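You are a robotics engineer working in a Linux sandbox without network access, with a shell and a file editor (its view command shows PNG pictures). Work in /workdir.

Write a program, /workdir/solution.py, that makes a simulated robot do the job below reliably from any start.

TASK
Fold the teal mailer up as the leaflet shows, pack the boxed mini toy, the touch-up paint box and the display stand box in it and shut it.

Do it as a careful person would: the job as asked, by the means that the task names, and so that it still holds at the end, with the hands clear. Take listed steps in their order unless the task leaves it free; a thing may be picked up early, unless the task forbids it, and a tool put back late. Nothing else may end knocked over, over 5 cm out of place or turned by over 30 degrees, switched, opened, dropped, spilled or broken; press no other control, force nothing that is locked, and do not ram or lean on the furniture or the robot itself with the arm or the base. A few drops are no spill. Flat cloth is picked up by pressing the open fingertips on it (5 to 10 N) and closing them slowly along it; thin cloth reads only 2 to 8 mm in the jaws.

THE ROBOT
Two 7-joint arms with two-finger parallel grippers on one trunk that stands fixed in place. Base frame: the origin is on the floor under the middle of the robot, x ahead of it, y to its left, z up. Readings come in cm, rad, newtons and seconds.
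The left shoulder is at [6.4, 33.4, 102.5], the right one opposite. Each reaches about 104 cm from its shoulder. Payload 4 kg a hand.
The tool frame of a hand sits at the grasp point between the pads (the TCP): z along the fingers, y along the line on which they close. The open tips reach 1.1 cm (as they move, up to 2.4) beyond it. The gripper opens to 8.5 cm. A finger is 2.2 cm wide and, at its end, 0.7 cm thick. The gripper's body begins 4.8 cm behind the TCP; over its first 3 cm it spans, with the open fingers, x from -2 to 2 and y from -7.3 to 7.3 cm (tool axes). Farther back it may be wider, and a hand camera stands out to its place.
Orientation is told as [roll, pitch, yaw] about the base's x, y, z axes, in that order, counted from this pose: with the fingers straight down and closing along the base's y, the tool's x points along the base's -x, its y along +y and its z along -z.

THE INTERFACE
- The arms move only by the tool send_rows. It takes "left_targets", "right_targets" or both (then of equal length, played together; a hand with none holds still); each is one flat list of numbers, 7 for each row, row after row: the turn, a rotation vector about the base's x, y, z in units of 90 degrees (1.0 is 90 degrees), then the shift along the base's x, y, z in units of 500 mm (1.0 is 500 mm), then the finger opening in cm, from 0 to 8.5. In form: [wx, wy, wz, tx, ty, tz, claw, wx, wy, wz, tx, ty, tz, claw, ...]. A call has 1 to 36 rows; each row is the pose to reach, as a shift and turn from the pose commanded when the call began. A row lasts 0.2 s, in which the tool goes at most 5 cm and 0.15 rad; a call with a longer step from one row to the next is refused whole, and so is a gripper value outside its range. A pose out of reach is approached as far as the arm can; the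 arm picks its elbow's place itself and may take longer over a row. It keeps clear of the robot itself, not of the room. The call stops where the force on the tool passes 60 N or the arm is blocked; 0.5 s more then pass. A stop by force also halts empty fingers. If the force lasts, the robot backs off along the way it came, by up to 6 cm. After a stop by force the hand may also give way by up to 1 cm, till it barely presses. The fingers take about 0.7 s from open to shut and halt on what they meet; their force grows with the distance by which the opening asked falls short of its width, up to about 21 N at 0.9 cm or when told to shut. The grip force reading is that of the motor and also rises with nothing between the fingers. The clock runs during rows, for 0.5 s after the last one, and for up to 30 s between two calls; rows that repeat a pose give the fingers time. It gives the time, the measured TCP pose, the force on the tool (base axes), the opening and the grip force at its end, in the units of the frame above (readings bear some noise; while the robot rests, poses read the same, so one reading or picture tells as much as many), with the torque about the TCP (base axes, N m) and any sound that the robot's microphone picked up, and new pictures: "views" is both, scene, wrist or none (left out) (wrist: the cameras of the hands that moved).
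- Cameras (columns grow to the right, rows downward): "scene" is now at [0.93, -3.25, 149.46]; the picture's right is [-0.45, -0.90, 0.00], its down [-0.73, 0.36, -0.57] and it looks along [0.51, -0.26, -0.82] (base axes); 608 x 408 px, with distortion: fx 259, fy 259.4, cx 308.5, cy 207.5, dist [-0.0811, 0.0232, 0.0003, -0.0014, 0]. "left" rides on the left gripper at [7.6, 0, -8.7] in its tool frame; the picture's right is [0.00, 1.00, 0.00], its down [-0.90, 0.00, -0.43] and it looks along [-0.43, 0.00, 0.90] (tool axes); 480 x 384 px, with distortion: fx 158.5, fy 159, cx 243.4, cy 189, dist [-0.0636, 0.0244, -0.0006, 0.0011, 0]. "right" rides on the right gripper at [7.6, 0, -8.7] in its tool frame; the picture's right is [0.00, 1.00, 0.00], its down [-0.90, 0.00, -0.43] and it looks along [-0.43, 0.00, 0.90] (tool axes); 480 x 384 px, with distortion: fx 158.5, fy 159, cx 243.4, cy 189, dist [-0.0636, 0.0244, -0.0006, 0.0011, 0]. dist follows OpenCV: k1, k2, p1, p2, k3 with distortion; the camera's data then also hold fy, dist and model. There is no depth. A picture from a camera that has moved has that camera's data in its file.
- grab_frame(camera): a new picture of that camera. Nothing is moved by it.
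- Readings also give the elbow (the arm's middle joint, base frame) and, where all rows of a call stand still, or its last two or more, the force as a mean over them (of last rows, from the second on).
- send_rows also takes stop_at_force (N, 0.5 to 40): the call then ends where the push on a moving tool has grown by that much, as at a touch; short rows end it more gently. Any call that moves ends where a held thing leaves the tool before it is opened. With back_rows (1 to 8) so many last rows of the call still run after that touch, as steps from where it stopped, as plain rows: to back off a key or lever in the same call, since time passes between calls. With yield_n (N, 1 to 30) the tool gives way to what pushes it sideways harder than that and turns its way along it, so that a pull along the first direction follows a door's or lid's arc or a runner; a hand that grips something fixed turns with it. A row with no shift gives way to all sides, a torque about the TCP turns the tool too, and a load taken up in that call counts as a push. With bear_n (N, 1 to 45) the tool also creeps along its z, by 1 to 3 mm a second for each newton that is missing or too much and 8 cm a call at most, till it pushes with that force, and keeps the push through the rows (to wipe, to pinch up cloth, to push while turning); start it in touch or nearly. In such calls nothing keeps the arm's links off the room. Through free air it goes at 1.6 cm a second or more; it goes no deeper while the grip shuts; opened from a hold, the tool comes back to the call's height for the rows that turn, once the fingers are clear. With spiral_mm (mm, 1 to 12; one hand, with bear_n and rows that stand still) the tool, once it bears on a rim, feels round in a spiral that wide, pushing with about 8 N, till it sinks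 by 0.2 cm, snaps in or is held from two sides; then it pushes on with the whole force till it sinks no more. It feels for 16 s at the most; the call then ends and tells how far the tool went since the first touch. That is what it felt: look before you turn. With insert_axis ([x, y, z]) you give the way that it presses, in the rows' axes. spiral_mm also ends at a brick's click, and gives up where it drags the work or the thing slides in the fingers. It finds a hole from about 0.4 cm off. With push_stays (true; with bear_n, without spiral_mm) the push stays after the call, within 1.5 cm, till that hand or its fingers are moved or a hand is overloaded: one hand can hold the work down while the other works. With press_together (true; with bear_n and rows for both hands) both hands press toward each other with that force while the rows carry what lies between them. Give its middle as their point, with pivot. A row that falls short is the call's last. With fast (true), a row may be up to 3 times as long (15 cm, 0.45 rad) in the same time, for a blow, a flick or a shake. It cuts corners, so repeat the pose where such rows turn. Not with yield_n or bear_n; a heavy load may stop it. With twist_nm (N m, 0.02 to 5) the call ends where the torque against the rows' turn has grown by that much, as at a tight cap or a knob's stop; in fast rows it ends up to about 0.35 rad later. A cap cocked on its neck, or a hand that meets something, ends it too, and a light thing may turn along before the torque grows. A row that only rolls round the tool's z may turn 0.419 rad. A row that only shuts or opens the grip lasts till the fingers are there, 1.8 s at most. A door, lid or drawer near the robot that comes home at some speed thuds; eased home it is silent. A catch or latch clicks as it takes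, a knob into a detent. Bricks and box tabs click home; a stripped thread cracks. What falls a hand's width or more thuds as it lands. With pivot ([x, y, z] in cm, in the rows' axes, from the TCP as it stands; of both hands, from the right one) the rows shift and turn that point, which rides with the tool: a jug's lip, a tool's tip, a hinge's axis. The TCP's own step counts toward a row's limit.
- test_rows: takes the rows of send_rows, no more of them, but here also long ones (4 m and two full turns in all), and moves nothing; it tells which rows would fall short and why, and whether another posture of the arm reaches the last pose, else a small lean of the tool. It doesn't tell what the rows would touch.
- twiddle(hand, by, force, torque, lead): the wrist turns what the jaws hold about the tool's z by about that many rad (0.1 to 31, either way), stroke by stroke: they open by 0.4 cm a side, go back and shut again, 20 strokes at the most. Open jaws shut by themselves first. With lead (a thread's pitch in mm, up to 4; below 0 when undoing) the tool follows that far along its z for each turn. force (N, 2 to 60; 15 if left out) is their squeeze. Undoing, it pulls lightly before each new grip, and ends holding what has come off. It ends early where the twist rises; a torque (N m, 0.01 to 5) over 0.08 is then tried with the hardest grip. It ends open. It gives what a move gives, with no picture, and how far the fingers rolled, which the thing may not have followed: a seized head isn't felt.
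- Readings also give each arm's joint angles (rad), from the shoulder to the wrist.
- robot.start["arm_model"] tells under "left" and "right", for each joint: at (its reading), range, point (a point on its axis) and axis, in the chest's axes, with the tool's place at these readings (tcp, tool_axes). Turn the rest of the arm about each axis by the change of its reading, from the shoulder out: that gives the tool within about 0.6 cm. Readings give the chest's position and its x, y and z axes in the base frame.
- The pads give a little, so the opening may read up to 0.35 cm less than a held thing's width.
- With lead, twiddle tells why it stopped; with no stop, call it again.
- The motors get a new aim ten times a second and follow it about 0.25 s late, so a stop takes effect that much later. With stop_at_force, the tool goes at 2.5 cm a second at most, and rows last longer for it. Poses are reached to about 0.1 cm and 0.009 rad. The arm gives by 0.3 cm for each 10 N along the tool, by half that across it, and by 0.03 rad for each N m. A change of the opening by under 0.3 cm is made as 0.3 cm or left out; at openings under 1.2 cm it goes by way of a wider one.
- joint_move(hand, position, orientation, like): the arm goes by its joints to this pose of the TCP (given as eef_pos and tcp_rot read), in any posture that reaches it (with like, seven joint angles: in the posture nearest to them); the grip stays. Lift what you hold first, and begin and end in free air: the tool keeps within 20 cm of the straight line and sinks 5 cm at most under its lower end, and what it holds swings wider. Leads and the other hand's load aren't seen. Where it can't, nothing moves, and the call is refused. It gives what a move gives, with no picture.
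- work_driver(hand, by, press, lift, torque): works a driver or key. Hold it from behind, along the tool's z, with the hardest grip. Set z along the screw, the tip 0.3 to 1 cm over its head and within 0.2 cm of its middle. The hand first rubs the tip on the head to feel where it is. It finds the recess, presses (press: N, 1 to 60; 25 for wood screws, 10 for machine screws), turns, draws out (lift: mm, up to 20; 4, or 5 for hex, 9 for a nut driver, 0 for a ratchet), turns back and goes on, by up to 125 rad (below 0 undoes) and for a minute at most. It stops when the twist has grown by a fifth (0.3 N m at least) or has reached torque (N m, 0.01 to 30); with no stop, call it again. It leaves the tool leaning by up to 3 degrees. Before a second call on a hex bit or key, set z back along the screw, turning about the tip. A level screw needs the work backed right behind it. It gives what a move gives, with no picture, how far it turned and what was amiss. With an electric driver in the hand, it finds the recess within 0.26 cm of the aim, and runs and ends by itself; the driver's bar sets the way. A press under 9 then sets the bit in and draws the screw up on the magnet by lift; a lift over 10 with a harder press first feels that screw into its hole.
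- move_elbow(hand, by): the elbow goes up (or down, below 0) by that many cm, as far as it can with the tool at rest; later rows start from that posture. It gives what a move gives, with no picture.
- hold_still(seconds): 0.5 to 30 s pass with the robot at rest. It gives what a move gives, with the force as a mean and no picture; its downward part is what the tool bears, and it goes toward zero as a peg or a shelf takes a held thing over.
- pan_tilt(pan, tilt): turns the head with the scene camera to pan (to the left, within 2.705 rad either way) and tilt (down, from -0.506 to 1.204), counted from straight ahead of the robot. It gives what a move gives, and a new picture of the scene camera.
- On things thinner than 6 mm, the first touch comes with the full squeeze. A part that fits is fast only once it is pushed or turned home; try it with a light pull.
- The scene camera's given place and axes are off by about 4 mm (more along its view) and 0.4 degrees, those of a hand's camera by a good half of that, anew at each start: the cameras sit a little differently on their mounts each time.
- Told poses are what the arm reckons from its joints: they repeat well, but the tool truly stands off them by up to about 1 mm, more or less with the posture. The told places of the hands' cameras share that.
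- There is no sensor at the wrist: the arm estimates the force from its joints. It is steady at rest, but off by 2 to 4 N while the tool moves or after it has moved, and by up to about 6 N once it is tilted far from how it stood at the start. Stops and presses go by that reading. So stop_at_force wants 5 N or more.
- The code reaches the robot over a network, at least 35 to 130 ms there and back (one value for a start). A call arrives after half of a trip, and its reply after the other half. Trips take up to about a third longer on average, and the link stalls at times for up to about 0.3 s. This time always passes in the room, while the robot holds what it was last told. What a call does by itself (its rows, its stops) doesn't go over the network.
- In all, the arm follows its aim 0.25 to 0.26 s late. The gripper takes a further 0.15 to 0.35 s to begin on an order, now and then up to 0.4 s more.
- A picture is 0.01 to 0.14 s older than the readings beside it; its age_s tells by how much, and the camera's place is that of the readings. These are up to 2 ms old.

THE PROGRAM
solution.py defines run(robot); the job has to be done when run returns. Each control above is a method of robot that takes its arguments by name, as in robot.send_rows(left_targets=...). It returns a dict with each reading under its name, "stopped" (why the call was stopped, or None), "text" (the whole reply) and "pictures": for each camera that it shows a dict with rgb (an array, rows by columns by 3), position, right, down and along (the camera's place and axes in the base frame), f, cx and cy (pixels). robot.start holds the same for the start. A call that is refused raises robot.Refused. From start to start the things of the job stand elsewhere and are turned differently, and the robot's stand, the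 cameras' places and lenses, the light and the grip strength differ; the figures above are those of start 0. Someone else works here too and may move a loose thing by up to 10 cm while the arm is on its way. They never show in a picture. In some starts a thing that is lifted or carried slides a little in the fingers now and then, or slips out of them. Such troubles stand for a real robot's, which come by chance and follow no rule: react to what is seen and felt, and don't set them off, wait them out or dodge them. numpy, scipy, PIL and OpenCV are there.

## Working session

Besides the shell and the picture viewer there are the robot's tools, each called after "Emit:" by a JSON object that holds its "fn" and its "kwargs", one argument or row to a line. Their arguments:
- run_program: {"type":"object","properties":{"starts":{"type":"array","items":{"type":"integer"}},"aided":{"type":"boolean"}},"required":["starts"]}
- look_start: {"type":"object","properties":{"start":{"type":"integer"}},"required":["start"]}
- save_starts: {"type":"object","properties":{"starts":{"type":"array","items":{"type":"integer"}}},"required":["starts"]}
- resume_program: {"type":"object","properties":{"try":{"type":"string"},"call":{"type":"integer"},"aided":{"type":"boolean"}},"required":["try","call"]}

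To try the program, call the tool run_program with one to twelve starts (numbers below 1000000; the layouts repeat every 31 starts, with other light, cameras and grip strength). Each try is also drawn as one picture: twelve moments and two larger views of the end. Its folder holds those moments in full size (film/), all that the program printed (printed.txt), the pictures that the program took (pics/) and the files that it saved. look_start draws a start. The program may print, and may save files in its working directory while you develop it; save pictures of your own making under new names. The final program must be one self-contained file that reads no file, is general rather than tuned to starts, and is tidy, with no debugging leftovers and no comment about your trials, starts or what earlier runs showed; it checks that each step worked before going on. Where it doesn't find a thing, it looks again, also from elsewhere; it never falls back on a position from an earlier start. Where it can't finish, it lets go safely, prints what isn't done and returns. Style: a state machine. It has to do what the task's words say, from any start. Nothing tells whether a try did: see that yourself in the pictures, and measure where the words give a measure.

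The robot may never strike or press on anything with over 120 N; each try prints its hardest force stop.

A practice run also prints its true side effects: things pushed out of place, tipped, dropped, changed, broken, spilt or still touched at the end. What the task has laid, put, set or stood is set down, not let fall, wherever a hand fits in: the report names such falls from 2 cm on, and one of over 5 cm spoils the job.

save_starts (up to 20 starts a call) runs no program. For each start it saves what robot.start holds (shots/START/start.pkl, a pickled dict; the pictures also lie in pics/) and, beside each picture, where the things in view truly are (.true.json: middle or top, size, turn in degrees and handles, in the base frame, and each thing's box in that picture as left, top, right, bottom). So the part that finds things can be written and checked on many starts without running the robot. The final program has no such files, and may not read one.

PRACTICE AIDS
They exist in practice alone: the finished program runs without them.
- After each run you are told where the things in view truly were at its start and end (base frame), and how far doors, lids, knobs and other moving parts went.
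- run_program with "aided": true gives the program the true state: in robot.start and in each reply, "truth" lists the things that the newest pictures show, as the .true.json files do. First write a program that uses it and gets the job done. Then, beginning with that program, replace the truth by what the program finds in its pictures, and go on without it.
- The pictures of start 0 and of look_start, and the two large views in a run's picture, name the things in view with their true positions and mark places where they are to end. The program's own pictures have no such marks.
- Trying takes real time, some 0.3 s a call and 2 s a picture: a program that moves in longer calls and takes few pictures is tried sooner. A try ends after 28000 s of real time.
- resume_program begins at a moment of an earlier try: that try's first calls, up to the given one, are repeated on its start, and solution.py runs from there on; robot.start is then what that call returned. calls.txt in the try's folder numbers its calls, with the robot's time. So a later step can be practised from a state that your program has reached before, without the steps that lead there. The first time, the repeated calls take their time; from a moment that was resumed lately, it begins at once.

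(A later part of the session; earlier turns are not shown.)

```bash
cd /workdir; cat src/a_geom.py src/b_vision.py
```

```text
"""Fold the teal mailer as its leaflet shows, pack the three small boxes in it and shut it.

Lengths are in cm and angles in degrees. The mailer's frame has its origin on the table under the
middle of the base, x to the right and y toward the lid. A side is +1 (right) or -1 (left) and
names both a side of the mailer and the hand that works there.
"""
import re
from collections import Counter, namedtuple
from contextlib import suppress
from functools import partial
from itertools import product

import cv2
import numpy as np
from scipy.optimize import least_squares, minimize
from scipy.spatial.transform import Rotation

TABLE_Z = 74.0
SIDES = (1, -1)
HAND = {1: 'right', -1: 'left'}
CAMERAS = ('scene', 'right', 'left')
ITEMS = {'boxed mini toy': (4.2, 7.5, 2.6),
         'touch-up paint box': (3.6, 7.0, 1.8),
         'display stand box': (3.6, 5.0, 1.6)}


class Trouble(Exception):
    """A step did not go as it should."""


# ---------------------------------------------------------------- geometry

def vec(*values):
    return np.array(values if len(values) > 1 else values[0], float)


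def cos(angle):
    return np.cos(np.radians(angle))


def sin(angle):
    return np.sin(np.radians(angle))


def wrap(angle):
    return (angle + 180) % 360 - 180


def bearing(v):
    return np.degrees(np.arctan2(v[1], v[0]))


def length(v):
    return np.linalg.norm(v, axis=-1)


def turn(axis, angle):
    """Rotation matrix about a unit axis."""
    x, y, z = axis
    k = np.array([[0, -z, y], [z, 0, -x], [-y, x, 0]])
    return np.eye(3) + sin(angle) * k + (1 - cos(angle)) * k @ k


def rx(angle):
    return turn((1, 0, 0), angle)


def ry(angle):
    return turn((0, 1, 0), angle)


def rz(angle):
    return turn((0, 0, 1), angle)


def rotvec(matrix):
    return Rotation.from_matrix(matrix).as_rotvec()


def box_corners(low, high):
    return vec(list(product(*zip(low, high))))


def box_distance(points, low, high):
    """Signed distance of points from an axis-parallel box."""
    gap = np.maximum(np.subtract(low, points), np.subtract(points, high))
    return length(np.maximum(gap, 0)) + np.minimum(gap.max(axis=-1), 0)


# A hand's pose: the point between its fingertips, its axes and its opening.
Pose = namedtuple('Pose', 'p R w')


class Frame:
    """A place and heading on the table top."""

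    def __init__(self, x, y, yaw):
        self.x, self.y, self.yaw = x, y, yaw
        self.origin = vec(x, y, TABLE_Z)
        self.R = rz(yaw)

    def to_base(self, points):
        return np.asarray(points, float) @ self.R.T + self.origin

    def from_base(self, points):
        return (np.asarray(points, float) - self.origin) @ self.R

    def place(self, pose):
        return Pose(self.to_base(pose.p), self.R @ pose.R, pose.w)

    def local(self, pose):
        return Pose(self.from_base(pose.p), self.R.T @ pose.R, pose.w)

    def moved(self, dx, dy, dyaw=0):
        return Frame(*self.to_base((dx, dy, 0))[:2], self.yaw + dyaw)

    def toward(self, other, share):
        x, y, _ = self.origin + share * (other.origin - self.origin)
        return Frame(x, y, self.yaw + share * wrap(other.yaw - self.yaw))

    def apart(self, other, radius=10):
        """How far a point at this radius goes from one frame to the other, at most."""
        return length(self.origin - other.origin) + radius * np.radians(abs(wrap(self.yaw - other.yaw)))


# ---------------------------------------------------------------- the mailer

def rectangle(x0, x1, y0, y1):
    return [(x0, y0), (x1, y0), (x1, y1), (x0, y1)]


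def cut_blank():
    """For each panel: its parent, a point of its crease, the way it points from there, its outline."""
    flap = [(7.7, 24.3), (7.7, 28.5), (7.2, 29.5), (6.2, 29.9)]
    wing = [(8.2, 12.5), (9.9, 13.1), (11.5, 14.4), (12.8, 16.1), (13.6, 17.9), (13.6, 21.6), (8.2, 23.5)]
    ear = [(9, 6.45), (14.7, 6.45), (14.7, 10.75), (12, 12.25), (9, 12.25)]
    panels = {'base': (None, None, None, rectangle(-9.3, 9.3, -6.15, 6.15)),
              'front': ('base', (0, -6.15), (0, -1), rectangle(-9, 9, -12.4, -6.15)),
              'back': ('base', (0, 6.15), (0, 1), rectangle(-9, 9, 6.15, 12.4)),
              'lid': ('back', (0, 12.4), (0, 1), rectangle(-8.2, 8.2, 12.4, 24.3)),
              'flap': ('lid', (0, 24.3), (0, 1), flap + [(-x, y) for x, y in flap[::-1]])}
    for s in SIDES:
        for name, parent, x, outline in (
                ('front ear', 'front', 9, [(x, -y) for x, y in ear]),
                ('back ear', 'back', 9, ear),
                ('outer', 'base', 9.3, rectangle(9.3, 15.65, -6.15, 6.15)),
                ('top', ('outer', s), 15.65, rectangle(15.65, 16.3, -5.9, 5.9)),
                ('inner', ('top', s), 16.3, [(16.3, -5.8), (22.52, -5.6), (22.52, 5.6), (16.3, 5.8)]),
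                ('wing', 'lid', 8.2, wing)):
            panels[name, s] = (parent, (s * x, 0), (s, 0), vec(outline) * (s, 1))
    return {name: (*panel[:3], np.c_[panel[3], np.full(len(panel[3]), HALF_CARD)])
            for name, panel in panels.items()}


HALF_CARD = 0.125
PANELS = cut_blank()


def fold(angles):
    """The outlines of all panels, in the mailer's frame, with the creases at these angles.
    With 'rocked', the blank lies on its back wall and lid, and its base stands off the table."""
    rock, back = rx(-angles.get('back', 0) * angles.get('rocked', 0)), vec(0, 6.15, HALF_CARD)
    placed, outlines = {None: (rock, back - rock @ back)}, {}
    for name, (parent, hinge, way, outline) in PANELS.items():
        R, t = placed[parent]
        if angles.get(name):
            point, bend = vec(*hinge, HALF_CARD), turn((way[1], -way[0], 0), angles[name])
            R, t = R @ bend, t + R @ (point - bend @ point)
        placed[name] = R, t
        outlines[name] = outline @ R.T + t
    return outlines


def cover(outline, step=1.0):
    """Points all over a convex outline."""
    middle, points = outline.mean(axis=0), []
    rings = int(length(outline - middle).max() / step / 1.5) + 1
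    for ring in np.arange(1, rings + 1) / rings:
        corners = middle + ring * (outline - middle)
        for a, b in zip(corners, np.roll(corners, -1, axis=0)):
            points.append(np.linspace(a, b, int(length(b - a) / step) + 1, endpoint=False))
    return np.vstack(points + [middle])


def item_corners(size):
    return box_corners((-size[0] / 2, -size[1] / 2, 0), (size[0] / 2, size[1] / 2, size[2]))


# ---------------------------------------------------------------- the robot's body

READING_AXES = np.diag([-1.0, 1.0, -1.0])
FINGERS_DOWN = np.diag([1.0, -1.0, -1.0])
WRIST_BEHIND_TCP = 31.0
REACH = (25.5, 72.5)
EASY_POSTURE = vec(-0.5, 0.6, -0.7, 1.8, -0.3, 0.9, 1.0)


def tip_length(width):
    """How far the fingertips stand out beyond the TCP."""
    return np.sqrt(5.715 ** 2 - (min(width, 8.5) / 2 - 0.51) ** 2) - 3.215


def tool_axes(roll_pitch_yaw):
    return Rotation.from_euler('xyz', roll_pitch_yaw).as_matrix() @ READING_AXES


def aim(camera, toward=0, lean=0, side=1):
    """Fingers down with the camera on that bearing, then the wrist leant over toward a bearing.
    For side -1 it is the mirror image."""
    if side < 0:
        camera, toward = 180 - camera, 180 - toward
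    return turn((-sin(toward), cos(toward), 0), lean) @ rz(camera) @ FINGERS_DOWN


def unaim(R):
    """The camera's bearing and the lean, as a level vector, of a hand's axes."""
    toward, lean = bearing(-R[:, 2]), np.degrees(np.arccos(np.clip(-R[2, 2], -1, 1)))
    return bearing(turn((-sin(toward), cos(toward), 0), -lean) @ R[:, 0]), lean * vec(cos(toward), sin(toward))


def wrist_of(pose):
    return pose.p - pose.R[:, 2] * (WRIST_BEHIND_TCP + tip_length(pose.w))


def hand_boxes(width):
    """Boxes around the parts of a hand, in tool axes from the fingertips: (lows, highs)."""
    half, parts = width / 2, []
    for x, y0, y1, u0, u1 in ((1.1, half, half + 0.7, 0, 0.7), (1.1, half, half + 1.3, 0.7, 4),
                              (2, half, min(7.3, half + 3.3), 4, 5.6),
                              (2, 0.6 * half, np.clip(half + 3.3, 4.9, 7.3), 5.6, 7.2)):
        parts += [(-x, x, y0, y1, u0, u1), (-x, x, -y1, -y0, u0, u1)]
    knuckle = 6.3 + min(1, half / 3)
    parts += [(-2, 2, -knuckle, knuckle, 7.2, 11), (-3.75, 3.75, -4.2, 4.2, 9, 15), (-6, -3, -2.5, 2.5, 10, 15),
              (3, 9.5, -2.3, 2.3, 10, 14), (0, 8, -4.5, 4.5, 15, 19.5), (-4.5, 4.5, -4.5, 4.5, 15, 35)]
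    x0, x1, y0, y1, u0, u1 = vec(parts).T
    return np.c_[x0, y0, -u1], np.c_[x1, y1, -u0]


BOX_GRID = vec(list(product((0, 0.5, 1), (0, 0.5, 1), (0, 0.25, 0.5, 0.75, 1))))


def hand_points(pose):
    """Points on each box of a hand: boxes by points by 3."""
    low, high = hand_boxes(pose.w)
    return (low[:, None] + BOX_GRID * (high - low)[:, None]) @ pose.R.T + pose.p


def hand_gap(pose, points):
    local = (points - pose.p) @ pose.R
    local = local[length(local + (0, 0, 15)) < 28]
    return box_distance(local[:, None], *hand_boxes(pose.w)).min() if len(local) else 20.0


def load_gap(pose, points):
    """How far points are from an item in the fingers, however it is turned."""
    offset = points - pose.p
    return np.maximum(length(offset[:, :2]) - 4.3, np.abs(offset[:, 2]) - 1.5).min()


class Arm:
    """Kinematics of one arm, in the base frame."""

    def __init__(self, start, hand):
        model, chest = start['arm_model'][hand], vec(start['chest position'])
        self.zero = vec(model['at'])
        self.low, self.high = vec(model['range']).T
        self.points = vec(model['point']) + chest
        self.axes = vec(model['axis']) / length(vec(model['axis']))[:, None]
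        self.tcp = vec(model['tcp']) + chest
        self.R = tool_axes(start[hand + '_tcp_rot'])
        self.shoulder = self.points[1]

    def forward(self, joints):
        """The TCP, the tool's axes, and each joint's place and axis."""
        R, t, places, axes = np.eye(3), np.zeros(3), [], []
        for point, axis, angle in zip(self.points, self.axes, np.degrees(joints - self.zero)):
            places.append(R @ point + t)
            axes.append(R @ axis)
            step = turn(axis, angle)
            R, t = R @ step, t + R @ (point - step @ point)
        return R @ self.tcp + t, R @ self.R, vec(places), vec(axes)

    def inverse(self, pose, joints, like=EASY_POSTURE):
        """Joint angles for a pose, going on from the given ones, and the error that is left."""
        goal, joints = pose.p - pose.R[:, 2] * tip_length(pose.w), vec(joints)
        for attempt in range(25):
            tcp, R, places, axes = self.forward(joints)
            error = np.r_[(goal - tcp) / 30, rotvec(pose.R @ R.T)]
            if attempt and np.abs(error).max() < 2e-3:
                break
            jacobian = np.vstack([np.cross(axes, tcp - places).T / 30, axes.T])
            ease = 0.1 * (like - joints) * (0, 0, 1, 0, 0.5, 0, 0.2) * (attempt < 3)
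            step = ease + jacobian.T @ np.linalg.solve(jacobian @ jacobian.T + 2e-3 * np.eye(6), error - jacobian @ ease)
            joints += step / max(1, np.abs(step).max() / 0.4)
            joints[1::2] = np.clip(joints[1::2], self.low[1::2], self.high[1::2])
        return joints, np.abs(error).max()

    def strain(self, poses, joints=None):
        """How far the wrist's rolling joints come into the last part of their range, on the way through poses."""
        if joints is None:
            joints = self.inverse(poses[0], self.inverse(poses[0], EASY_POSTURE)[0])[0]
            joints = np.radians(wrap(np.degrees(joints)))
        strains = []
        for pose in poses:
            joints = self.inverse(pose, joints)[0]
            strains.append(max(0, abs(joints[6]) - 2.7, abs(joints[4]) - 2.7))
        return strains

    def best_posture(self, poses, table):
        """Joint angles for the first pose from which the arm can follow all poses with the most to spare."""
        options = []
        for swivel in (0, -0.4, -0.8, -1.2):
            track = [EASY_POSTURE]
            for pose in poses[:1] * 8 + poses:
                track.append(self.inverse(pose, track[-1], np.r_[0, 0, swivel, track[-1][3:]])[0])
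            elbow_room = min(table.gap(self.forward(joints)[2][3]) for joints in track[9:]) - 12
            for flip in (0, 1):
                path = vec(track[9:]) * (1, 1, 1, 1, 1, 1 - 2 * flip, 1) + flip * np.pi * vec(0, 0, 0, 0, 1, 0, 1)
                path -= 2 * np.pi * np.round((path.max(axis=0) + path.min(axis=0)) / (4 * np.pi))
                spare = np.delete(self.high - np.abs(path), 3, axis=1).min()
                options.append((min(spare, np.abs(path[:, 5]).min() + 0.3, elbow_room / 10) + 0.1 * swivel, path[0]))
        return max(options, key=lambda option: option[0])[1]

    def links(self, joints, count=10):
        """Points along the upper arm and the forearm."""
        places = self.forward(vec(joints))[2]
        return np.vstack([np.linspace(places[1], places[3], count), np.linspace(places[3], places[5], count)])

    def forearm_gap(self, pose, points):
        """About how far points are from the forearm, with the elbow up."""
        wrist = wrist_of(pose)
        span, (upper, lower) = length(wrist - self.shoulder), length(np.diff(self.points[1::2], axis=0))
        along = (wrist - self.shoulder) / span
        up = vec(0, 0, 1) - along * along[2]
        foot = (span ** 2 + upper ** 2 - lower ** 2) / (2 * span)
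        elbow = self.shoulder + foot * along + 0.8 * np.sqrt(max(0, upper ** 2 - foot ** 2)) * up / length(up)
        share = np.clip((points - wrist) @ (elbow - wrist) / length(elbow - wrist) ** 2, 0, 1)
        return length(points - wrist - share[:, None] * (elbow - wrist)).min() - 6

    def margin(self, wrists):
        """How far these places of the wrist lie inside the arm's reach."""
        distance = length(wrists - self.shoulder)
        return np.minimum(distance - REACH[0], REACH[1] - distance)


# ---------------------------------------------------------------- seeing

def swell(mask, radius):
    return cv2.dilate(mask.astype(np.uint8), np.ones((2 * radius + 1,) * 2, np.uint8)) > 0


def blobs(mask):
    """The connected parts of a mask, largest first."""
    _, labels, stats, _ = cv2.connectedComponentsWithStats(mask.astype(np.uint8))
    return [labels == i + 1 for i in np.argsort(-stats[1:, cv2.CC_STAT_AREA])[:12]]


def shrink(mask, radius):
    return ~swell(~mask, radius)


def enclosed(mask):
    """A mask with its narrow gaps closed and its holes filled."""
    closed = shrink(swell(mask, 2), 2).astype(np.uint8)
    rims = cv2.findContours(closed, cv2.RETR_EXTERNAL, cv2.CHAIN_APPROX_SIMPLE)[0]
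    return cv2.drawContours(closed, rims, -1, 1, cv2.FILLED) > 0


class View:
    """A picture freed of distortion, with its camera and the part of it that the robot may hide."""

    def __init__(self, picture, robot_boxes, camera='scene', mount=np.zeros(6)):
        self.K = vec((picture['f'], 0, picture['cx']), (0, picture.get('fy', picture['f']), picture['cy']), (0, 0, 1))
< truncated lines 374-479 >
...plex = np.vstack([np.zeros(len(best)), np.eye(len(best))]) * size
        best = best + steps * minimize(lambda x: -score(best + steps * x), simplex[0], method='Nelder-Mead',
                                       options=dict(initial_simplex=simplex, xatol=0.03, fatol=0.5,
                                                    maxfev=70 * len(best))).x
    return best


def mailer_outlines(frame, angles):
    return [frame.to_base(outline) for outline in fold(angles).values()]


def mailer_matches(views, frame, angles, leaflet, room, zoom):
    points = np.vstack(list(fold(angles).values()))
    around = frame.to_base(box_corners(points.min(axis=0) - (room, room, 0), points.max(axis=0) + room))
    box = all(angles.get(('inner', s)) for s in SIDES)
    return [Match(view, view.mailer_weights(leaflet, box), around, zoom) for view in views]


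def agreement(matches, frame, angles):
    """How well the mailer agrees with the first view that has it in sight; None if the robot hides it from all."""
    verdicts = [match.agreement(mailer_outlines(frame, angles)) for match in matches]
    return next((fit for fit, in_sight in verdicts if in_sight > 0.3), None)


def fit_mailer(matches, frame, angles, creases=(), fixed=False):
    """Refines the mailer's place, unless it is fixed, and the angles of the named creases."""
    def state(values):
        place = frame if fixed else Frame(*values[len(creases):])
        return place, {**angles, **dict(zip(creases, values))}

    def score(values):
        outlines = mailer_outlines(*state(values))
        return sum(m.score(outlines) for m in matches) - 0.5 * np.sum(((values - start) / steps) ** 2)

    start = vec([angles.get(c, 0) for c in creases] + [frame.x, frame.y, frame.yaw] * (not fixed))
    steps = vec([6] * len(creases) + [0.8, 0.8, 3] * (not fixed))
    return state(climb(score, start, steps))


def ear_angles(views, frame, angles):
    """An ear over its strip leaves the mailer's outline as it is, but card that stands is darker than card that lies."""
    def standing(change):
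        return [frame.to_base(outline) for name, outline in fold({**angles, **change}).items() if outline[:, 2].max() > 3]
    matches, flat = [], [frame.to_base(fold(angles)['inner', s]) for s in SIDES]
    for view in views:
        teal = view.teal()
        lying = view.value[view.region(flat) & teal]
        if len(lying) > 50:
            weights = np.clip((0.72 - view.value / np.median(lying)) / 0.15, -1, 1)
            weights = np.where(teal, weights, np.where(view.hidden, 0, -1)).astype(np.float32)
            matches.append(Match(view, weights, np.vstack(standing({}) + flat), 1))
    return {ear: max(range(100, -31, -10), key=lambda angle: sum(m.score(standing({ear: angle})) for m in matches))
            for ear in product(('front ear', 'back ear'), SIDES)}


def search_mailer(view, frames, angles, leaflet):
    """The best of many places for the mailer, refined."""
    matches = mailer_matches([view], frames[0], angles, leaflet, 35, 1)
    shape = list(fold(angles).values())
    ranked = sorted(frames, key=lambda f: -matches[0].score([f.to_base(o) for o in shape]))
    fits = [fit_mailer(matches, frame, angles)[0] for frame in ranked[:3]]
    return max(fits, key=lambda f: matches[0].score(mailer_outlines(f, angles)))


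def find_blank(view):
    """The flat blank's place, wherever it is in the view, or None."""
    parts = blobs(view.teal())
    if not parts or parts[0].sum() < 1500:
        return None
    x, y, _ = view.lift(parts[0]).mean(axis=0)
    frames = [Frame(x + dx, y + dy, yaw).moved(0, -4.5)
              for yaw in range(-180, 180, 10) for dx, dy in product((0, -4, 4), repeat=2)]
    frame = search_mailer(view, frames, {}, None)
    match = Match(view, np.minimum(view.mailer_weights(), 1.0 * swell(parts[0], 2)).astype(np.float32),
                  np.vstack(mailer_outlines(frame, {})), 1)
    fit, in_sight = match.agreement(mailer_outlines(frame, {}))
    return frame if fit > 0.8 and in_sight > 0.4 else None


def blank_rim():
    """Points along the outer edge of the flat blank, and the outward direction at each."""
    outlines, rim = [outline[:, :2].astype(np.float32) for outline in fold({}).values()], []
    for outline in outlines:
        for a, b in zip(outline, np.roll(outline, -1, axis=0)):
            outward = vec(b[1] - a[1], a[0] - b[0]) / length(b - a)
            outward *= np.sign(outward @ (a - outline.mean(axis=0)))
            rim += [((*point, 0), (*outward, 0)) for point in np.linspace(a, b, int(length(b - a) / 0.7) + 2)[1:-1]
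                    if max(cv2.pointPolygonTest(o, (point + outward).tolist(), True) for o in outlines) < -0.8]
    return vec(rim).transpose(1, 0, 2)


def trace_rim(view, frame, points, outward):
    """The rim's points that a view shows, the pixels where it shows them and the outward direction there."""
    facing = ((frame.from_base(view.position) - points) * outward).sum(axis=1) > 0
    points = points + np.outer(~facing, (0, 0, 2 * HALF_CARD))
    pixels, beyond, along = (view.project(frame.to_base(points + 0.2 * way)) for way in (0, outward, outward @ rz(90)))
    across = (along - pixels)[:, ::-1] * (1, -1) / length(along - pixels)[:, None]
    across *= np.sign((across * (beyond - pixels)).sum(axis=1))[:, None]
    line = (pixels[:, None] + np.linspace(-4, 4, 17)[:, None] * across[:, None]).astype(np.float32)
    shade, teal, hidden = (cv2.remap(layer.astype(np.float32), line, None, cv2.INTER_LINEAR, borderValue=1) for layer in (
        view.rgb[..., 1] - view.rgb[..., 0], view.teal(), view.hidden | (view.value == 0)))
    good = (teal[:, :2].min(axis=1) == 1) & (teal[:, -2:].max(axis=1) == 0) & (hidden.max(axis=1) == 0)
    inner, outer = shade[good, :2].mean(axis=1, keepdims=True), shade[good, -2:].mean(axis=1, keepdims=True)
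    offset = np.clip((shade[good] - outer) / (inner - outer), 0, 1).sum(axis=1, keepdims=True) / 2 - 4.25
    return points[good], pixels[good] + offset * across[good], across[good]


def tune_cameras(views, frame):
    """How each camera really sits on its mount, and where the flat blank is, from all views of it together."""
    rim, doubt = blank_rim(), np.outer((1, 0.6, 0.6), (0.4, 0.4, 0.7, 0.4, 0.4, 0.4))

    def settle(values):
        mounts = dict(zip(CAMERAS, values[4:].reshape(3, 6) * doubt))
        for view in views:
            view.remount(mounts[view.camera])
        return mounts, frame.moved(*values[:3])

    def errors(values):
        place = settle(values)[1]
        return np.concatenate([values[3:]] + [
            np.tanh(((view.project(place.to_base(points)) - pixels) * across).sum(axis=1) + 0.3 * values[3])
            for view, (points, pixels, across) in zip(views, traces)])
    found = np.zeros(22)
    for _ in range(4):
        traces = [trace_rim(view, settle(found)[1], *rim) for view in views]
        found = least_squares(errors, found, max_nfev=8).x
    return settle(found)


class Table:
    """The wooden table and the leaflet on it, in a frame at its front left corner."""

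    THICKNESS = 2.5
    LEAFLET_WIDTH, LEAFLET_DEPTH, LEAFLET_HEIGHT, LEAFLET_LEAN = 42, 15.5, 28.5, 17

    def __init__(self, view, blank):
        near = swell(view.region(mailer_outlines(blank, {})), 4)
        wood = swell(shrink(view.wood(), 1), 1)
        parts = [part for part in blobs(wood) if (part & near).any()]
        if not parts:
            raise Trouble('the table is not in sight')
        points = view.lift(np.any(parts, axis=0))
        points = points[length(points - blank.origin) < 65]
        self.frame = Frame(0, 0, self.heading(points, blank.yaw))
        local, eye = self.frame.from_base(points), self.frame.from_base(view.position)
        low, high = np.percentile(local, (0.1, 99.9), axis=0)
        low += np.maximum(low - eye, 0) * self.THICKNESS / eye[2]
        high -= np.maximum(eye - high, 0) * self.THICKNESS / eye[2]
        self.frame = self.frame.moved(*low[:2])
        self.width, self.depth = (high - low)[:2]
        self.find_leaflet(view)

    @staticmethod
    def heading(points, near):
        """The heading for which the most of the table's outline runs along the front and the sides."""
        hull = cv2.convexHull(points[:, :2].astype(np.float32))[:, 0]
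        rim = np.vstack([np.linspace(a, b, int(length(b - a) * 2) + 1) for a, b in zip(hull, np.roll(hull, -1, 0))])

        def support(yaw):
            x, y = (rim @ rz(yaw)[:2, :2]).T
            return np.exp(-np.min([x - x.min(), x.max() - x, y - y.min(), y.max() - y], axis=0)).sum()
        return max(near + np.arange(-45, 45, 0.5), key=support)

    def find_leaflet(self, view):
        """The leaflet is a board that leans back; it shows white where the table would show wood."""
        def board(x, foot, height):
            return self.frame.to_base([(x + end * self.LEAFLET_WIDTH / 2, foot + along * sin(self.LEAFLET_LEAN),
                                        along * cos(self.LEAFLET_LEAN)) for end in SIDES for along in (0, height)])

        def score(values):
            return match.score([board(*values, self.LEAFLET_HEIGHT)]) - 2 * abs(values[0] - self.width / 2) - 2 * values[1]
        wood = view.wood()
        white = (view.saturation < 0.33) & (view.value > 0.8 * np.median(view.value[wood])) & ~view.hidden
        top = self.frame.to_base(box_corners((0, 0, 0), (self.width, self.depth, 0)))
        match = Match(view, ((1.0 * white - wood) * view.region([top])).astype(np.float32), top, 2)
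        start = max(product(self.width / 2 + np.arange(-6, 7, 2), self.depth * np.arange(0.6, 0.9, 0.02)), key=score)
        self.leaflet_x, self.leaflet_foot = climb(score, start, (1, 1))
        self.leaflet = board(self.leaflet_x, self.leaflet_foot - 1, self.LEAFLET_HEIGHT + 2)

    def inside(self, points):
        """How far points lie inside the table's free top."""
        x, y, _ = np.moveaxis(self.frame.from_base(points), -1, 0)
        return np.min([x, self.width - x, y, self.leaflet_foot + 8 - y], axis=0)

    def gap(self, points):
        """How far points are from the leaflet and from the wall behind the table."""
        x, y, z = np.moveaxis(self.frame.from_base(points) - (self.leaflet_x, self.leaflet_foot, 0), -1, 0)
        outside = np.stack([np.abs(x) - self.LEAFLET_WIDTH / 2, z * sin(self.LEAFLET_LEAN) - y * cos(self.LEAFLET_LEAN),
                            z - self.LEAFLET_HEIGHT], axis=-1)
        return np.minimum(box_distance(outside, -100, 0), self.LEAFLET_DEPTH - y) - 0.7


Found = namedtuple('Found', 'frame size quality in_sight close_up', defaults=[False])


def item_patches(view, name, allowed, height):
    """The parts of a view that may show an item. Print and glare cut its colour up, so patches that lie
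    close are taken together, both without and with the pale spots that touch them."""
    colour, span = shrink(swell(view.item_colour(name), 1), 1), length(vec(ITEMS[name]))
    pale = (view.saturation < view.wood_colour()[1] - 0.1) & ~view.teal()
    labellings = [cv2.connectedComponents((colour | (pale & (view.value > least))).astype(np.uint8))[1]
                  for least in (0.85, 0.7, 0.4)]
    patches = [(patch, view.lift(patch, height)) for patch in blobs(colour)]
    patches = [(patch, points.mean(axis=0)) for patch, points in patches if len(points) > 15]
    patches = [(patch, middle) for patch, middle in patches if allowed(middle)]
    for first, middle in patches:
        joined = np.any([patch for patch, other in patches
                         if length(other - middle) < 0.55 * ITEMS[name][1] and patch.sum() > 0.12 * first.sum()], axis=0)
        yield joined
        for labels in labellings:
            grown = np.isin(labels, labels[joined])
            if 1.03 < grown.sum() / joined.sum() < 15 and length(view.lift(grown, height) - middle).max() < 1.3 * span:
                joined = grown
                yield joined


def find_item(view, name, allowed, floor=0.0):
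    """Where an item lies in a view, flat or on its side, among the places that pass the test 'allowed'; or None."""
    (width, depth, height), hidden, results = ITEMS[name], view.hidden | swell(view.teal(), 1), []
    for patch in item_patches(view, name, allowed, floor + height / 2):
        x, y, _ = view.lift(patch, floor + height / 2).mean(axis=0)
        solid = np.zeros(patch.shape, np.uint8)
        cv2.fillConvexPoly(solid, cv2.convexHull(cv2.findNonZero(patch.astype(np.uint8))), 1)
        weights = cv2.GaussianBlur(np.where(hidden, solid, 2.0 * solid - 1).astype(np.float32), (0, 0), 0.7)
        match = Match(view, weights, Frame(x, y, 0).to_base(box_corners((-8, -8, 0), (8, 8, 6))), 3)
        for size, doubt in (((width, depth, height), 1), ((height, depth, width), 0.85)):
            corners = item_corners(size) + (0, 0, floor)

            def outline(values):
                blur = np.clip(values[3], -0.15, 0.35) * np.sign(corners - corners.mean(axis=0))
                return [Frame(*values[:3]).to_base(corners + blur)]

            def score(values):
                return match.score(outline(values))
            best = climb(score, max(((x, y, yaw, 0.1) for yaw in range(0, 180, 10)), key=score), (0.6, 0.6, 10, 0.15))
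            fit, in_sight = match.agreement(outline(best))
            results.append(Found(Frame(*best[:3]), size, fit * doubt, in_sight))
    best = max(results, key=lambda found: found.quality * found.in_sight, default=None)
    return best if best and best.quality > 0.55 else None


def trust(found):
    return found.quality * min(1, found.in_sight / 0.88) if found else 0


def fit_top(view, found):
    """Refines an item's place, seen from close by, by the edges of its top, which shade and glare don't shift.
    The worse its colour has shown it, the wider the search."""
    corners = item_corners(found.size)[[1, 3, 7, 5]]
    edges = list(zip(corners, np.roll(corners, -1, axis=0)))
    rim = np.vstack([np.linspace(a, b, 24)[2:-2] for a, b in edges])
    outward = np.repeat([(a + b) * (1, 1, 0) / length((a + b)[:2]) for a, b in edges], 20, axis=0)

    def contrast(shifts, yaw):
        points = [(rim + way * outward) @ rz(yaw).T + shifts[:, None] for way in (-0.13, 0.13)]
        inner, outer = (cv2.remap(view.rgb, view.project(found.frame.to_base(p)).astype(np.float32), None, cv2.INTER_LINEAR)
                        for p in points)
        return 10 * np.sqrt(length(inner - outer)).sum(axis=1)
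    reach, swing = (0.75, 12) if found.quality > 0.85 else (2.1, 54)
    grid = vec(list(product(*[np.arange(-reach, reach + 0.1, 0.15)] * 2, [0])))
    yaws = np.arange(-swing, swing + 1, 3)
    scores = vec([contrast(grid, yaw) for yaw in yaws])
    turned, shifted = np.unravel_index(scores.argmax(), scores.shape)
    best = climb(lambda values: contrast(vec([(*values[:2], 0)]), values[2])[0],
                 (*grid[shifted, :2], yaws[turned]), (0.1, 0.1, 1.5))
    return found._replace(frame=found.frame.moved(*best))
```

```bash
cd /workdir; sed -n 28,140p src/b_vision.py
```

```text
    def __init__(self, picture, robot_boxes, camera='scene', mount=np.zeros(6)):
        self.K = vec((picture['f'], 0, picture['cx']), (0, picture.get('fy', picture['f']), picture['cy']), (0, 0, 1))
        self.camera, self.told = camera, (vec(picture['position']), vec(picture['right'], picture['down'], picture['along']))
        self.remount(mount)
        rgb = cv2.undistort(np.ascontiguousarray(picture['rgb'], np.uint8), self.K, vec(picture.get('dist', [0] * 5)))
        self.rgb = cv2.GaussianBlur(rgb.astype(np.float32), (0, 0), 0.6)
        self.hue, self.saturation, self.value = cv2.split(cv2.cvtColor(self.rgb / 255, cv2.COLOR_RGB2HSV))
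        self.hidden = self.region(robot_boxes) | swell(self.value < 0.17, 1)

    def remount(self, mount):
        """Puts the camera off its told place by a shift and a turn, both in its own axes."""
        position, axes = self.told
        self.position, self.axes = position + mount[:3] @ axes, Rotation.from_rotvec(np.radians(mount[3:])).as_matrix() @ axes

    def project(self, points):
        local = (points - self.position) @ self.axes.T
        local[..., 2] = np.maximum(local[..., 2], 0.5)
        return (local @ self.K.T)[..., :2] / local[..., 2:]

    def lift(self, mask, height=0.0):
        """Where the pixels of a mask lie, if they show something at this height over the table."""
        rays = np.c_[columns, rows, np.ones(len(rows))] @ np.linalg.inv(self.K).T @ self.axes
        rays = rays[rays[:, 2] < -0.1]
        return self.position + rays * ((TABLE_Z + height - self.position[2]) / rays[:, 2:])

    def region(self, solids):
        """The pixels that these convex solids, given by their corners, cover."""
        mask = np.zeros(self.value.shape, np.uint8)
        for corners in solids:
            if ((corners - self.position) @ self.axes[2]).min() > 1.5:
                cv2.fillConvexPoly(mask, cv2.convexHull(np.round(self.project(corners)).astype(np.int32)), 1)
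        return mask > 0

    def teal(self):
        red, green, blue = cv2.split(self.rgb)
        return (green - red > 0.14 * (green + red) + 2) & (blue > red)

    def wood(self):
        return (self.hue > 22) & (self.hue < 44) & (self.saturation > 0.44) & (self.value > 0.4) & ~self.hidden

    def mailer_weights(self, leaflet=None, box=False):
        """For each pixel, from 1 (shows the mailer) through 0 (can't tell) to -1 (doesn't).
        Once the mailer is a box, its contents and the print on its lid don't speak against it."""
        teal = self.teal()
        shade = self.rgb[..., 1] - self.rgb[..., 0]
        high, low = (f(shade, np.ones((5, 5), np.uint8)) for f in (cv2.dilate, cv2.erode))
        ramp = np.clip((2 * shade - high - low) / (high - low + 1) * 1.5, -1, 1)
        weights = np.where(swell(teal, 1) & swell(~teal, 2), ramp, 2.0 * teal - 1)
        weights[self.hidden & (weights < 0)] = 0
        if box:
            contents = swell(shrink(np.any([self.item_colour(name) for name in ITEMS], axis=0), 1), 1)
            weights[shrink(enclosed(teal | contents), 1) & (weights < 0)] = 0
        if leaflet is not None:
            weights[self.region([leaflet]) & (weights > 0)] *= 0.25
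        return weights.astype(np.float32)

    def wood_colour(self):
        wood = self.wood()
        return (np.median(self.hue[wood]), np.median(self.saturation[wood])) if wood.sum() > 200 else (32, 0.57)

    def item_colour(self, name):
        """The pixels of an item's colour, which is judged against the wood of the table."""
        hue, saturation = self.wood_colour()
        if name == 'touch-up paint box':
            return (self.hue > 250) & (self.hue < 335) & (self.saturation > 0.2) & (self.value > 0.15)
        if name == 'display stand box':
            return (self.hue > hue + 6.5) & (self.hue < 66) & (self.saturation > saturation - 0.12) & (self.value > 0.3)
        redder = (self.saturation - saturation) / 0.2 + np.minimum((hue - self.hue) / 6, 1)
        return (self.hue > 8) & (self.hue < hue - 1) & (redder > 0.95) & (self.value > 0.3)


class Match:
    """Scores outlines in space by how well they cover what a view shows of a thing."""

    def __init__(self, view, weights, around, zoom):
        self.view, self.zoom = view, zoom
        pixels, size = view.project(around), vec(weights.shape[::-1])
        self.corner = np.clip(pixels.min(axis=0) - 4, 0, size - 2).astype(int)
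        end = np.clip(pixels.max(axis=0) + 4, self.corner + 2, size).astype(int)
        crop = weights[self.corner[1]:end[1], self.corner[0]:end[0]]
        self.weights = cv2.resize(crop, None, fx=zoom, fy=zoom, interpolation=cv2.INTER_LINEAR)

    def draw(self, outlines):
        mask = np.zeros(self.weights.shape, np.uint8)
        pixels = (self.view.project(np.vstack(outlines)) - self.corner + 0.5) * self.zoom - 0.5
        pixels = np.round(np.clip(pixels, -5000, 5000) * 16).astype(np.int32)
        for part in np.split(pixels, np.cumsum([len(o) for o in outlines])[:-1]):
            cv2.fillConvexPoly(mask, cv2.convexHull(part), 1, cv2.LINE_8, 4)
        return mask

    def score(self, outlines):
        mask = self.draw(outlines)
        return cv2.mean(self.weights, mask)[0] * cv2.countNonZero(mask) / self.zoom ** 2

    def agreement(self, outlines):
        """Shared area over joint area of the outlines and the thing seen, and how much of them is in sight."""
        mask, seen = self.draw(outlines) > 0, self.weights > 0.1
        shared = (mask & seen).sum()
        wrong = (mask & (self.weights < -0.3)).sum() + (~mask & (self.weights > 0.3)).sum()
        return shared / max(1, shared + wrong), (mask & (np.abs(self.weights) > 0.1)).sum() / max(1, mask.sum())


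def climb(score, start, steps, rounds=(1, 0.25)):
    """The values near the given ones that score best."""
    best, steps = vec(start), vec(steps)
    for size in rounds:
        simplex = np.vstack([np.zeros(len(best)), np.eye(len(best))]) * size
        best = best + steps * minimize(lambda x: -score(best + steps * x), simplex[0], method='Nelder-Mead',
                                       options=dict(initial_simplex=simplex, xatol=0.03, fatol=0.5,
                                                    maxfev=70 * len(best))).x
    return best
```

```bash
cd /workdir; cat src/c_moves.py
```

```text
# ---------------------------------------------------------------- the moves, in the mailer's frame
# Folded card springs back by over a third, so each crease is bent well past square and held there.

# A finger's way round a crease, the seconds that it stays, and its way back.
Stroke = namedtuple('Stroke', 'side out seconds back')
# Fingertips that pin the card to the table, and how far they are sent into it.
Pin = namedtuple('Pin', 'side pose depth')

UPRIGHT_GRIP = aim(90, -90, 22)
LID_HINGE = vec(0, 6.275, 6.375)
LID_LENGTH = 11.9


def edge_at(point, R, width=0, across=0, along=0):
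    """The pose that puts an edge of the fingertips, so far off in the tool's x and y, at a point."""
    return Pose(vec(point) - R[:, 0] * across - R[:, 1] * along, R, width)


def lowest_edge_at(point, R, width=0):
    return edge_at(point, R, width, -1.1 * np.sign(R[2, 0]) * (abs(R[2, 0]) > 0.05))


def raised(pose, height):
    return pose._replace(p=pose.p + (0, 0, height))


def drawn_back(pose):
    """A pose from which the hand's camera sees, between the open fingers, what they are about to touch."""
    return pose._replace(p=pose.p - 4 * pose.R[:, 2] + (0, 0, 1.5))


def pin_for_drag(s, width):
    return Pin(s, lowest_edge_at((4 * s, 3, 0), aim(180, 0, 35, s), width), 0.6)


def pin_back_wall(s):
    return Pin(s, lowest_edge_at((4 * s, 10.2, 0), aim(90, 0, 35, s)), 1.8)


def pin_base(s):
    return Pin(s, lowest_edge_at((3.7 * s, 3.7, 0), aim(180, 0, 40, s)), 1.8)


def pin_side(s, x=19.2, toward=-40):
    return Pin(s, lowest_edge_at((x * s, 0, 0), aim(toward + 180, toward, 30, s), 6.5), 1.8)


def pin_by_ears(s):
    return pin_side(s, 17, 0)


def swing_stroke(s):
    """Gets under the overhanging front edge and swings the base up, which breaks the back crease."""
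    R = aim(90, -90, 25)

    def at(angle, radius=17):
        return edge_at((5 * s, 6.15 - radius * cos(angle), 0.13 + radius * sin(angle)), R, across=1.1)
    out = [edge_at((5 * s, -14, -2.8), R, across=1.1), at(-9.5, 17.6), at(-3, 17.4), at(5, 17.3)]
    return Stroke(s, out + [at(a) for a in (15, 30, 45, 60, 68)], 4, [at(a) for a in (60, 45, 30, 15)] + [at(15, 22)])


def front_stroke(s, start=0, most=150):
    """Gets under the overhanging front wall, or behind it if it is up already, and bends it over."""
    R = aim(90, -90, 25)

    def at(angle, radius=5):
        y, z = -6.15 - radius * cos(angle) - 0.13 * sin(angle), 0.13 + radius * sin(angle) - 0.13 * cos(angle)
        return edge_at((np.interp(angle, (20, 70), (5, 3.6)) * s, y, z), R, across=1.1)
    if start < 35:
        out = [edge_at((5 * s, -14, -2.8), R, across=1.1), at(-29, 5.9), at(-10, 5.3), at(5, 5.2), at(20, 5.1)]
    else:
        out = [at(start - 22, 8.5), at(start - 22)]
    out += [at(a) for a in (45, 70, 90, 115, 130, most) if a > start - 20]
    return Stroke(s, out, 7, [at(a) for a in (125, 105, 85, 65)] + [at(60, 9)])


def behind_wing(s, angle, radius=14):
    point = (11.7 * s, 6.15 + radius * cos(angle) + 0.9 * sin(angle), radius * sin(angle) - 0.2 * cos(angle))
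    return edge_at(point, aim(180, 0, 28, s), across=1.1)


def back_stroke(s, start, most=165):
    """Raises the back wall by the lid's wing, slides down onto the wall itself and bends it over."""
    def on_wall(angle, x, radius):
        point = (x * s, 6.85 + radius * cos(angle) + 0.13 * sin(angle), radius * sin(angle) - 0.13 * cos(angle))
        return edge_at(point, aim(180, 25, 25, s), across=-1.1)
    out = [behind_wing(s, start - 8, 17.5)] + [behind_wing(s, a) for a in np.linspace(start - 8, 118, 8)]
    out += [on_wall(128, 11, 13), on_wall(136, 7.5, 11), on_wall(142, 5, 8), on_wall(146, 4, 5.5), on_wall(most, 4, 5.5)]
    back = [on_wall(146, 4, 5.5), on_wall(138, 5, 8), on_wall(130, 7.5, 11), on_wall(122, 11, 13)]
    return Stroke(s, out, 7, back + [behind_wing(s, a) for a in (110, 95, 80, 70)] + [behind_wing(s, 70, 18)])


def nudge_stroke(s, start):
    """Sets the back wall square again after its ears have pushed it out."""
    out = [behind_wing(s, start - 10, 18), behind_wing(s, start - 10), behind_wing(s, 85), behind_wing(s, 94)]
    return Stroke(s, out, 2, [behind_wing(s, 72), behind_wing(s, 72, 18)])


def ear_stroke(s, wall, wall_angle=85):
    """Sweeps an ear round its crease. At the back the hand leans far, to keep clear of the lid and its wing."""
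    hinge, inward = 6.2 + 1.8 * cos(wall_angle), np.interp(wall_angle, (88, 96), (0, 4.5))

    def at(angle, radius=4.2):
        x, y = (9 + radius * cos(angle)) * s, hinge - radius * sin(angle)
        if wall == 'front':
            return Pose(vec(x, -y, 2.8), aim(180, 0, 5, s), 0)
        toward, lean, z = (np.interp(angle, (0, 45, 95), steps) for steps in (
            (-10, -35, -68), (55, 50 + inward, 43 + inward), (3.2, 3.6, 3.9)))
        return Pose(vec(x, y, z), aim(toward + 180, toward, lean, s), 0)
    out = [at(-38, 9), at(-60, 6.6), at(-30, 4.6), at(0, 4.4)] if wall == 'back' else [at(-46, 6.4), at(-27, 5.3), at(0, 4.7)]
    out += [at(20, 4.4)] + [at(a) for a in (45, 70, 95, 115, 133)]
    return Stroke(s, out, 5, [at(a) for a in (115, 95, 70, 45)] + [at(30, 7)])


def wing_stroke(s, start=0):
    def at(angle, radius=4.3):
        toward = np.interp(angle, (30, 60, 90, 115, 138), (0, -10, -25, -42, -60))
        return Pose(vec((8.2 + radius * cos(angle)) * s, 6.5 - radius * sin(angle), 11.3), aim(150, toward, 55, s), 0)
    behind = min(-32, start - 22)
    out = [at(behind + 7, 8.5), at(behind, 4.9)] + [at(a) for a in (-10, 15, 40, 65, 90, 105, 120, 135, 146)]
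    return Stroke(s, out, 6, [at(a) for a in (130, 115, 95, 75, 55)] + [at(50, 8)])


def on_front_wall(s, width=0, y=-6.25, lean=36):
    return Pose(vec(3.7 * s, y, 4.0), aim(180, 0, lean, s), width)


def tipped(s, angle, pivot):
    """The grip on the front wall, with the blank tipped about a line on that hand's side."""
    pose, R, line = on_front_wall(s), ry(angle * s), vec(pivot * s, 0, 0)
    return Pose(line + R @ (pose.p - line), R @ pose.R, 0)


def side_finger(s, x, z, width=0, outward=10, forward=22):
    return edge_at((x * s, 0, z), ry(outward * s) @ aim(90, -90, forward), width, along=-s * width / 2)


def raising_paths(s):
    """A finger's ways to go under a side's flat strip, to lift it and to stand it up."""
    def lifting(angle, outward, forward, radius=11.4):
        x, z = 9.3 + radius * cos(angle) + 0.9 * sin(angle), radius * sin(angle) - 0.6 * cos(angle)
        return side_finger(s, x, z, 0, outward, forward)
    return ([side_finger(s, 26, 2, 0, 40, 0), side_finger(s, 21.3, 1.8, 0, 40, 0)],
            [lifting(15, 40, 0, 11.8), lifting(25, 40, 0, 11.6)],
            [lifting(*a) for a in ((35, 40, 4), (45, 40, 8), (60, 33, 14), (75, 22, 19), (92, 10, 22))])


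def rolling_path(s, start=105):
    """One finger rolls the inner wall in over the ears while the other comes down outside."""
    def at(angle):
        x = 9 + 4.8 * cos(angle) + (0.825 if angle < 180 else 0.125) * sin(angle)
        width = np.clip(9.5 - x + min(1.3, (270 - angle) / 40), 0.9, 6.6)
        return side_finger(s, x, 6.4 + 4.8 * sin(angle) - 0.15 * cos(angle), width)
    return [at(a) for a in range(start, 256, 15)] + [on_side_wall(s, 1.5)]


def second_rolling_path(s):
    """The outer finger stands up a strip that has sprung open, with the inner one high over it, and rolls it in."""
    def at(x, z, outward, width):
        return edge_at((x * s, 0, z), ry(outward * s) @ aim(90, -90, 24), width, along=s * width / 2)
    return [at(18, 3.4, 45, 8.4), at(9.4, 3.4, 45, 8.4), at(9.4, 3.8, 30, 7), at(9.4, 4.1, 18, 5.5),
            at(9.4, 4.2, 10, 5), *rolling_path(s, 210)]


def on_side_wall(s, width, rock=0):
    return Pose(vec(8.98 * s, 0, 2), ry(rock * s) @ UPRIGHT_GRIP, width)


def over_side_wall(s, z):
    return lowest_edge_at((8.6 * s, 0, z), UPRIGHT_GRIP)


def on_side_top(s, z):
    """One fingertip on top of a side wall, clear of the lid."""
    R = aim(90, 0, 40, s)
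    return edge_at((9.05 * s, -2, z), R, 3, along=1.5 * np.sign(R[2, 1]))


def on_lid(lid, distance):
    return LID_HINGE + distance * vec(0, -sin(lid), cos(lid))


def on_flap(lid, flap, distance):
    return on_lid(lid, LID_LENGTH) + distance * vec(0, -sin(lid + flap), cos(lid + flap))


def flap_grip(s, lid, flap, width=0, distance=2.6):
    return Pose(on_flap(lid, flap, distance) + (3.5 * s, 0, 0), rx(lid + flap) @ aim(180, 0, 30, s), width)


def flap_path(s, start=0):
    return [flap_grip(s, -flap / 12, flap) for flap in np.linspace(start, 92, 7)]


def tuck_paths(s, start=0):
    """One finger bends the flap in and the other brings the lid down, till the flap is behind the
    front wall; then the second finger alone presses the lid home."""
    def both(lid, flap, lean=0, width=None, distance=3.2):
        front = on_flap(lid, flap, distance) + HALF_CARD * vec(0, cos(lid + flap), sin(lid + flap))
        across, normal = vec(0, cos(lean), sin(lean)), vec(0, cos(lid), sin(lid))
        width = width or ((LID_HINGE - front) @ normal + HALF_CARD) / (across @ normal)
        return Pose(front + across * width / 2 + (3 * s, 0, 0), rx(lean) @ aim(180, 0, 0, s), width)

    def level(y, lean, width):
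        return Pose(vec(3 * s, y, 7.05) + width / 2 * vec(0, cos(lean), sin(lean)), rx(lean) @ aim(180, 0, 0, s), width)

    def rear(lid, distance):
        point = on_lid(lid, distance) + HALF_CARD * vec(0, cos(lid), sin(lid)) + (3 * s, 0, 0)
        return Pose(point - 4 * vec(0, cos(10), sin(10)), rx(10) @ aim(180, 0, 0, s), 8)
    bend = [both(start + lid, flap, 0, width, distance) for lid, flap, width, distance in (
        (-5, 20, 6, 7), (0, 32, 6, 4.2), (1, 52, 6, 4.3), (6, 62, 6, 4.3), (9, 80, 5.5, 4), (10, 100, 4.5, 3.6))]
    lower = [both(lid, 110) for lid in np.linspace(start + 14, 45, 4)] + [both(55, 110, 3), both(62, 110, 9)]
    enter = [both(67, 108, 13), both(71, 106, 16), level(-5.4, 9, 5.7), level(-5.7, 2, 6)]
    return bend + lower, enter, [level(-8, 2, 8), rear(86, 7.7), rear(90, 8), rear(92, 8)]


def on_shut_lid(s, z):
    return Pose(vec(3 * s, -4, z), aim(180, 0, 0, s), 0)


def lid_stroke(s, start, flap):
    """Gets under the flap of a lid that is half shut and stands it up again."""
    def at(lid, x=6, below=1.2):
        point = on_flap(lid, flap, 3.3) - below * vec(0, cos(lid + flap), sin(lid + flap))
        return Pose(point + (x * s, 0, 0), aim(180, 0, 46, s), 0)
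    first = min(start + 10, 66)
    out = [at(first, 12)] + [at(lid) for lid in np.linspace(first, -24, 9)]
    return Stroke(s, out, 4, [at(0), at(20, 6, 2), at(20, 13, 2)])


def in_mailer(x, z, width=0, y=0.1):
    return Pose(vec(x, y, z), UPRIGHT_GRIP, width)


def poses_of(*parts):
    """(side, pose) for all poses of strokes, pins and (side, poses) pairs."""
    poses = []
    for part in parts:
        if isinstance(part, Stroke):
            poses += [(part.side, pose) for pose in part.out + part.back]
        elif isinstance(part, Pin):
            poses.append((part.side, part.pose))
        else:
            poses += [(part[0], pose) for pose in part[1]]
    return poses


def front_work(s):
    return poses_of(swing_stroke(s), front_stroke(s), pin_back_wall(-s), pin_base(-s))


def back_work(s):
    return poses_of(back_stroke(s, 25), nudge_stroke(s, 78), pin_side(-s))


def ear_work(s):
    return poses_of(ear_stroke(s, 'back'), ear_stroke(s, 'front'), pin_by_ears(-s))


def roll_work(s):
    return poses_of((s, sum(raising_paths(s), []) + rolling_path(s)), (-s, [on_front_wall(-s)]))


def pack_work(s):
    return poses_of((s, [in_mailer(x, z, 4) for x, z in ((-2.5, 1), (2.5, 1), (0, 10))]))


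def wing_work(s):
    return poses_of(wing_stroke(s), (-s, [on_front_wall(-s)]))


def flap_work(s):
    return poses_of((s, [flap_grip(s, 0, 0, 5, 8)] + flap_path(s)), (-s, [on_front_wall(-s)]))


def tuck_work(s):
    return poses_of((s, sum(tuck_paths(s), [])), (-s, [on_side_top(-s, 6)]))


def reopening_work(s):
    return poses_of(lid_stroke(s, 55, 55), (-s, [on_side_top(-s, 6)]))


# A work, the sides that it may be done from, and how far out the other side has to lie on the table for it.
Step = namedtuple('Step', 'work sides strip', defaults=(SIDES, 0))

BACK_STEP = Step(back_work, SIDES, 19.8)
EAR_STEP, ROLL_STEP = ({s: Step(work, (s,), 17.6) for s in SIDES} for work in (ear_work, roll_work))
WALL_STEPS = [BACK_STEP, EAR_STEP[1], EAR_STEP[-1], ROLL_STEP[-1], ROLL_STEP[1]]
LID_STEPS = [Step(wing_work, (s,)) for s in SIDES] + [Step(flap_work), Step(tuck_work)]


def following(steps):
    """The steps to keep in mind when the mailer is moved for these."""
    return WALL_STEPS[WALL_STEPS.index(steps[-1]) + 1:][:1] if steps[-1] in WALL_STEPS[:-1] else LID_STEPS
```

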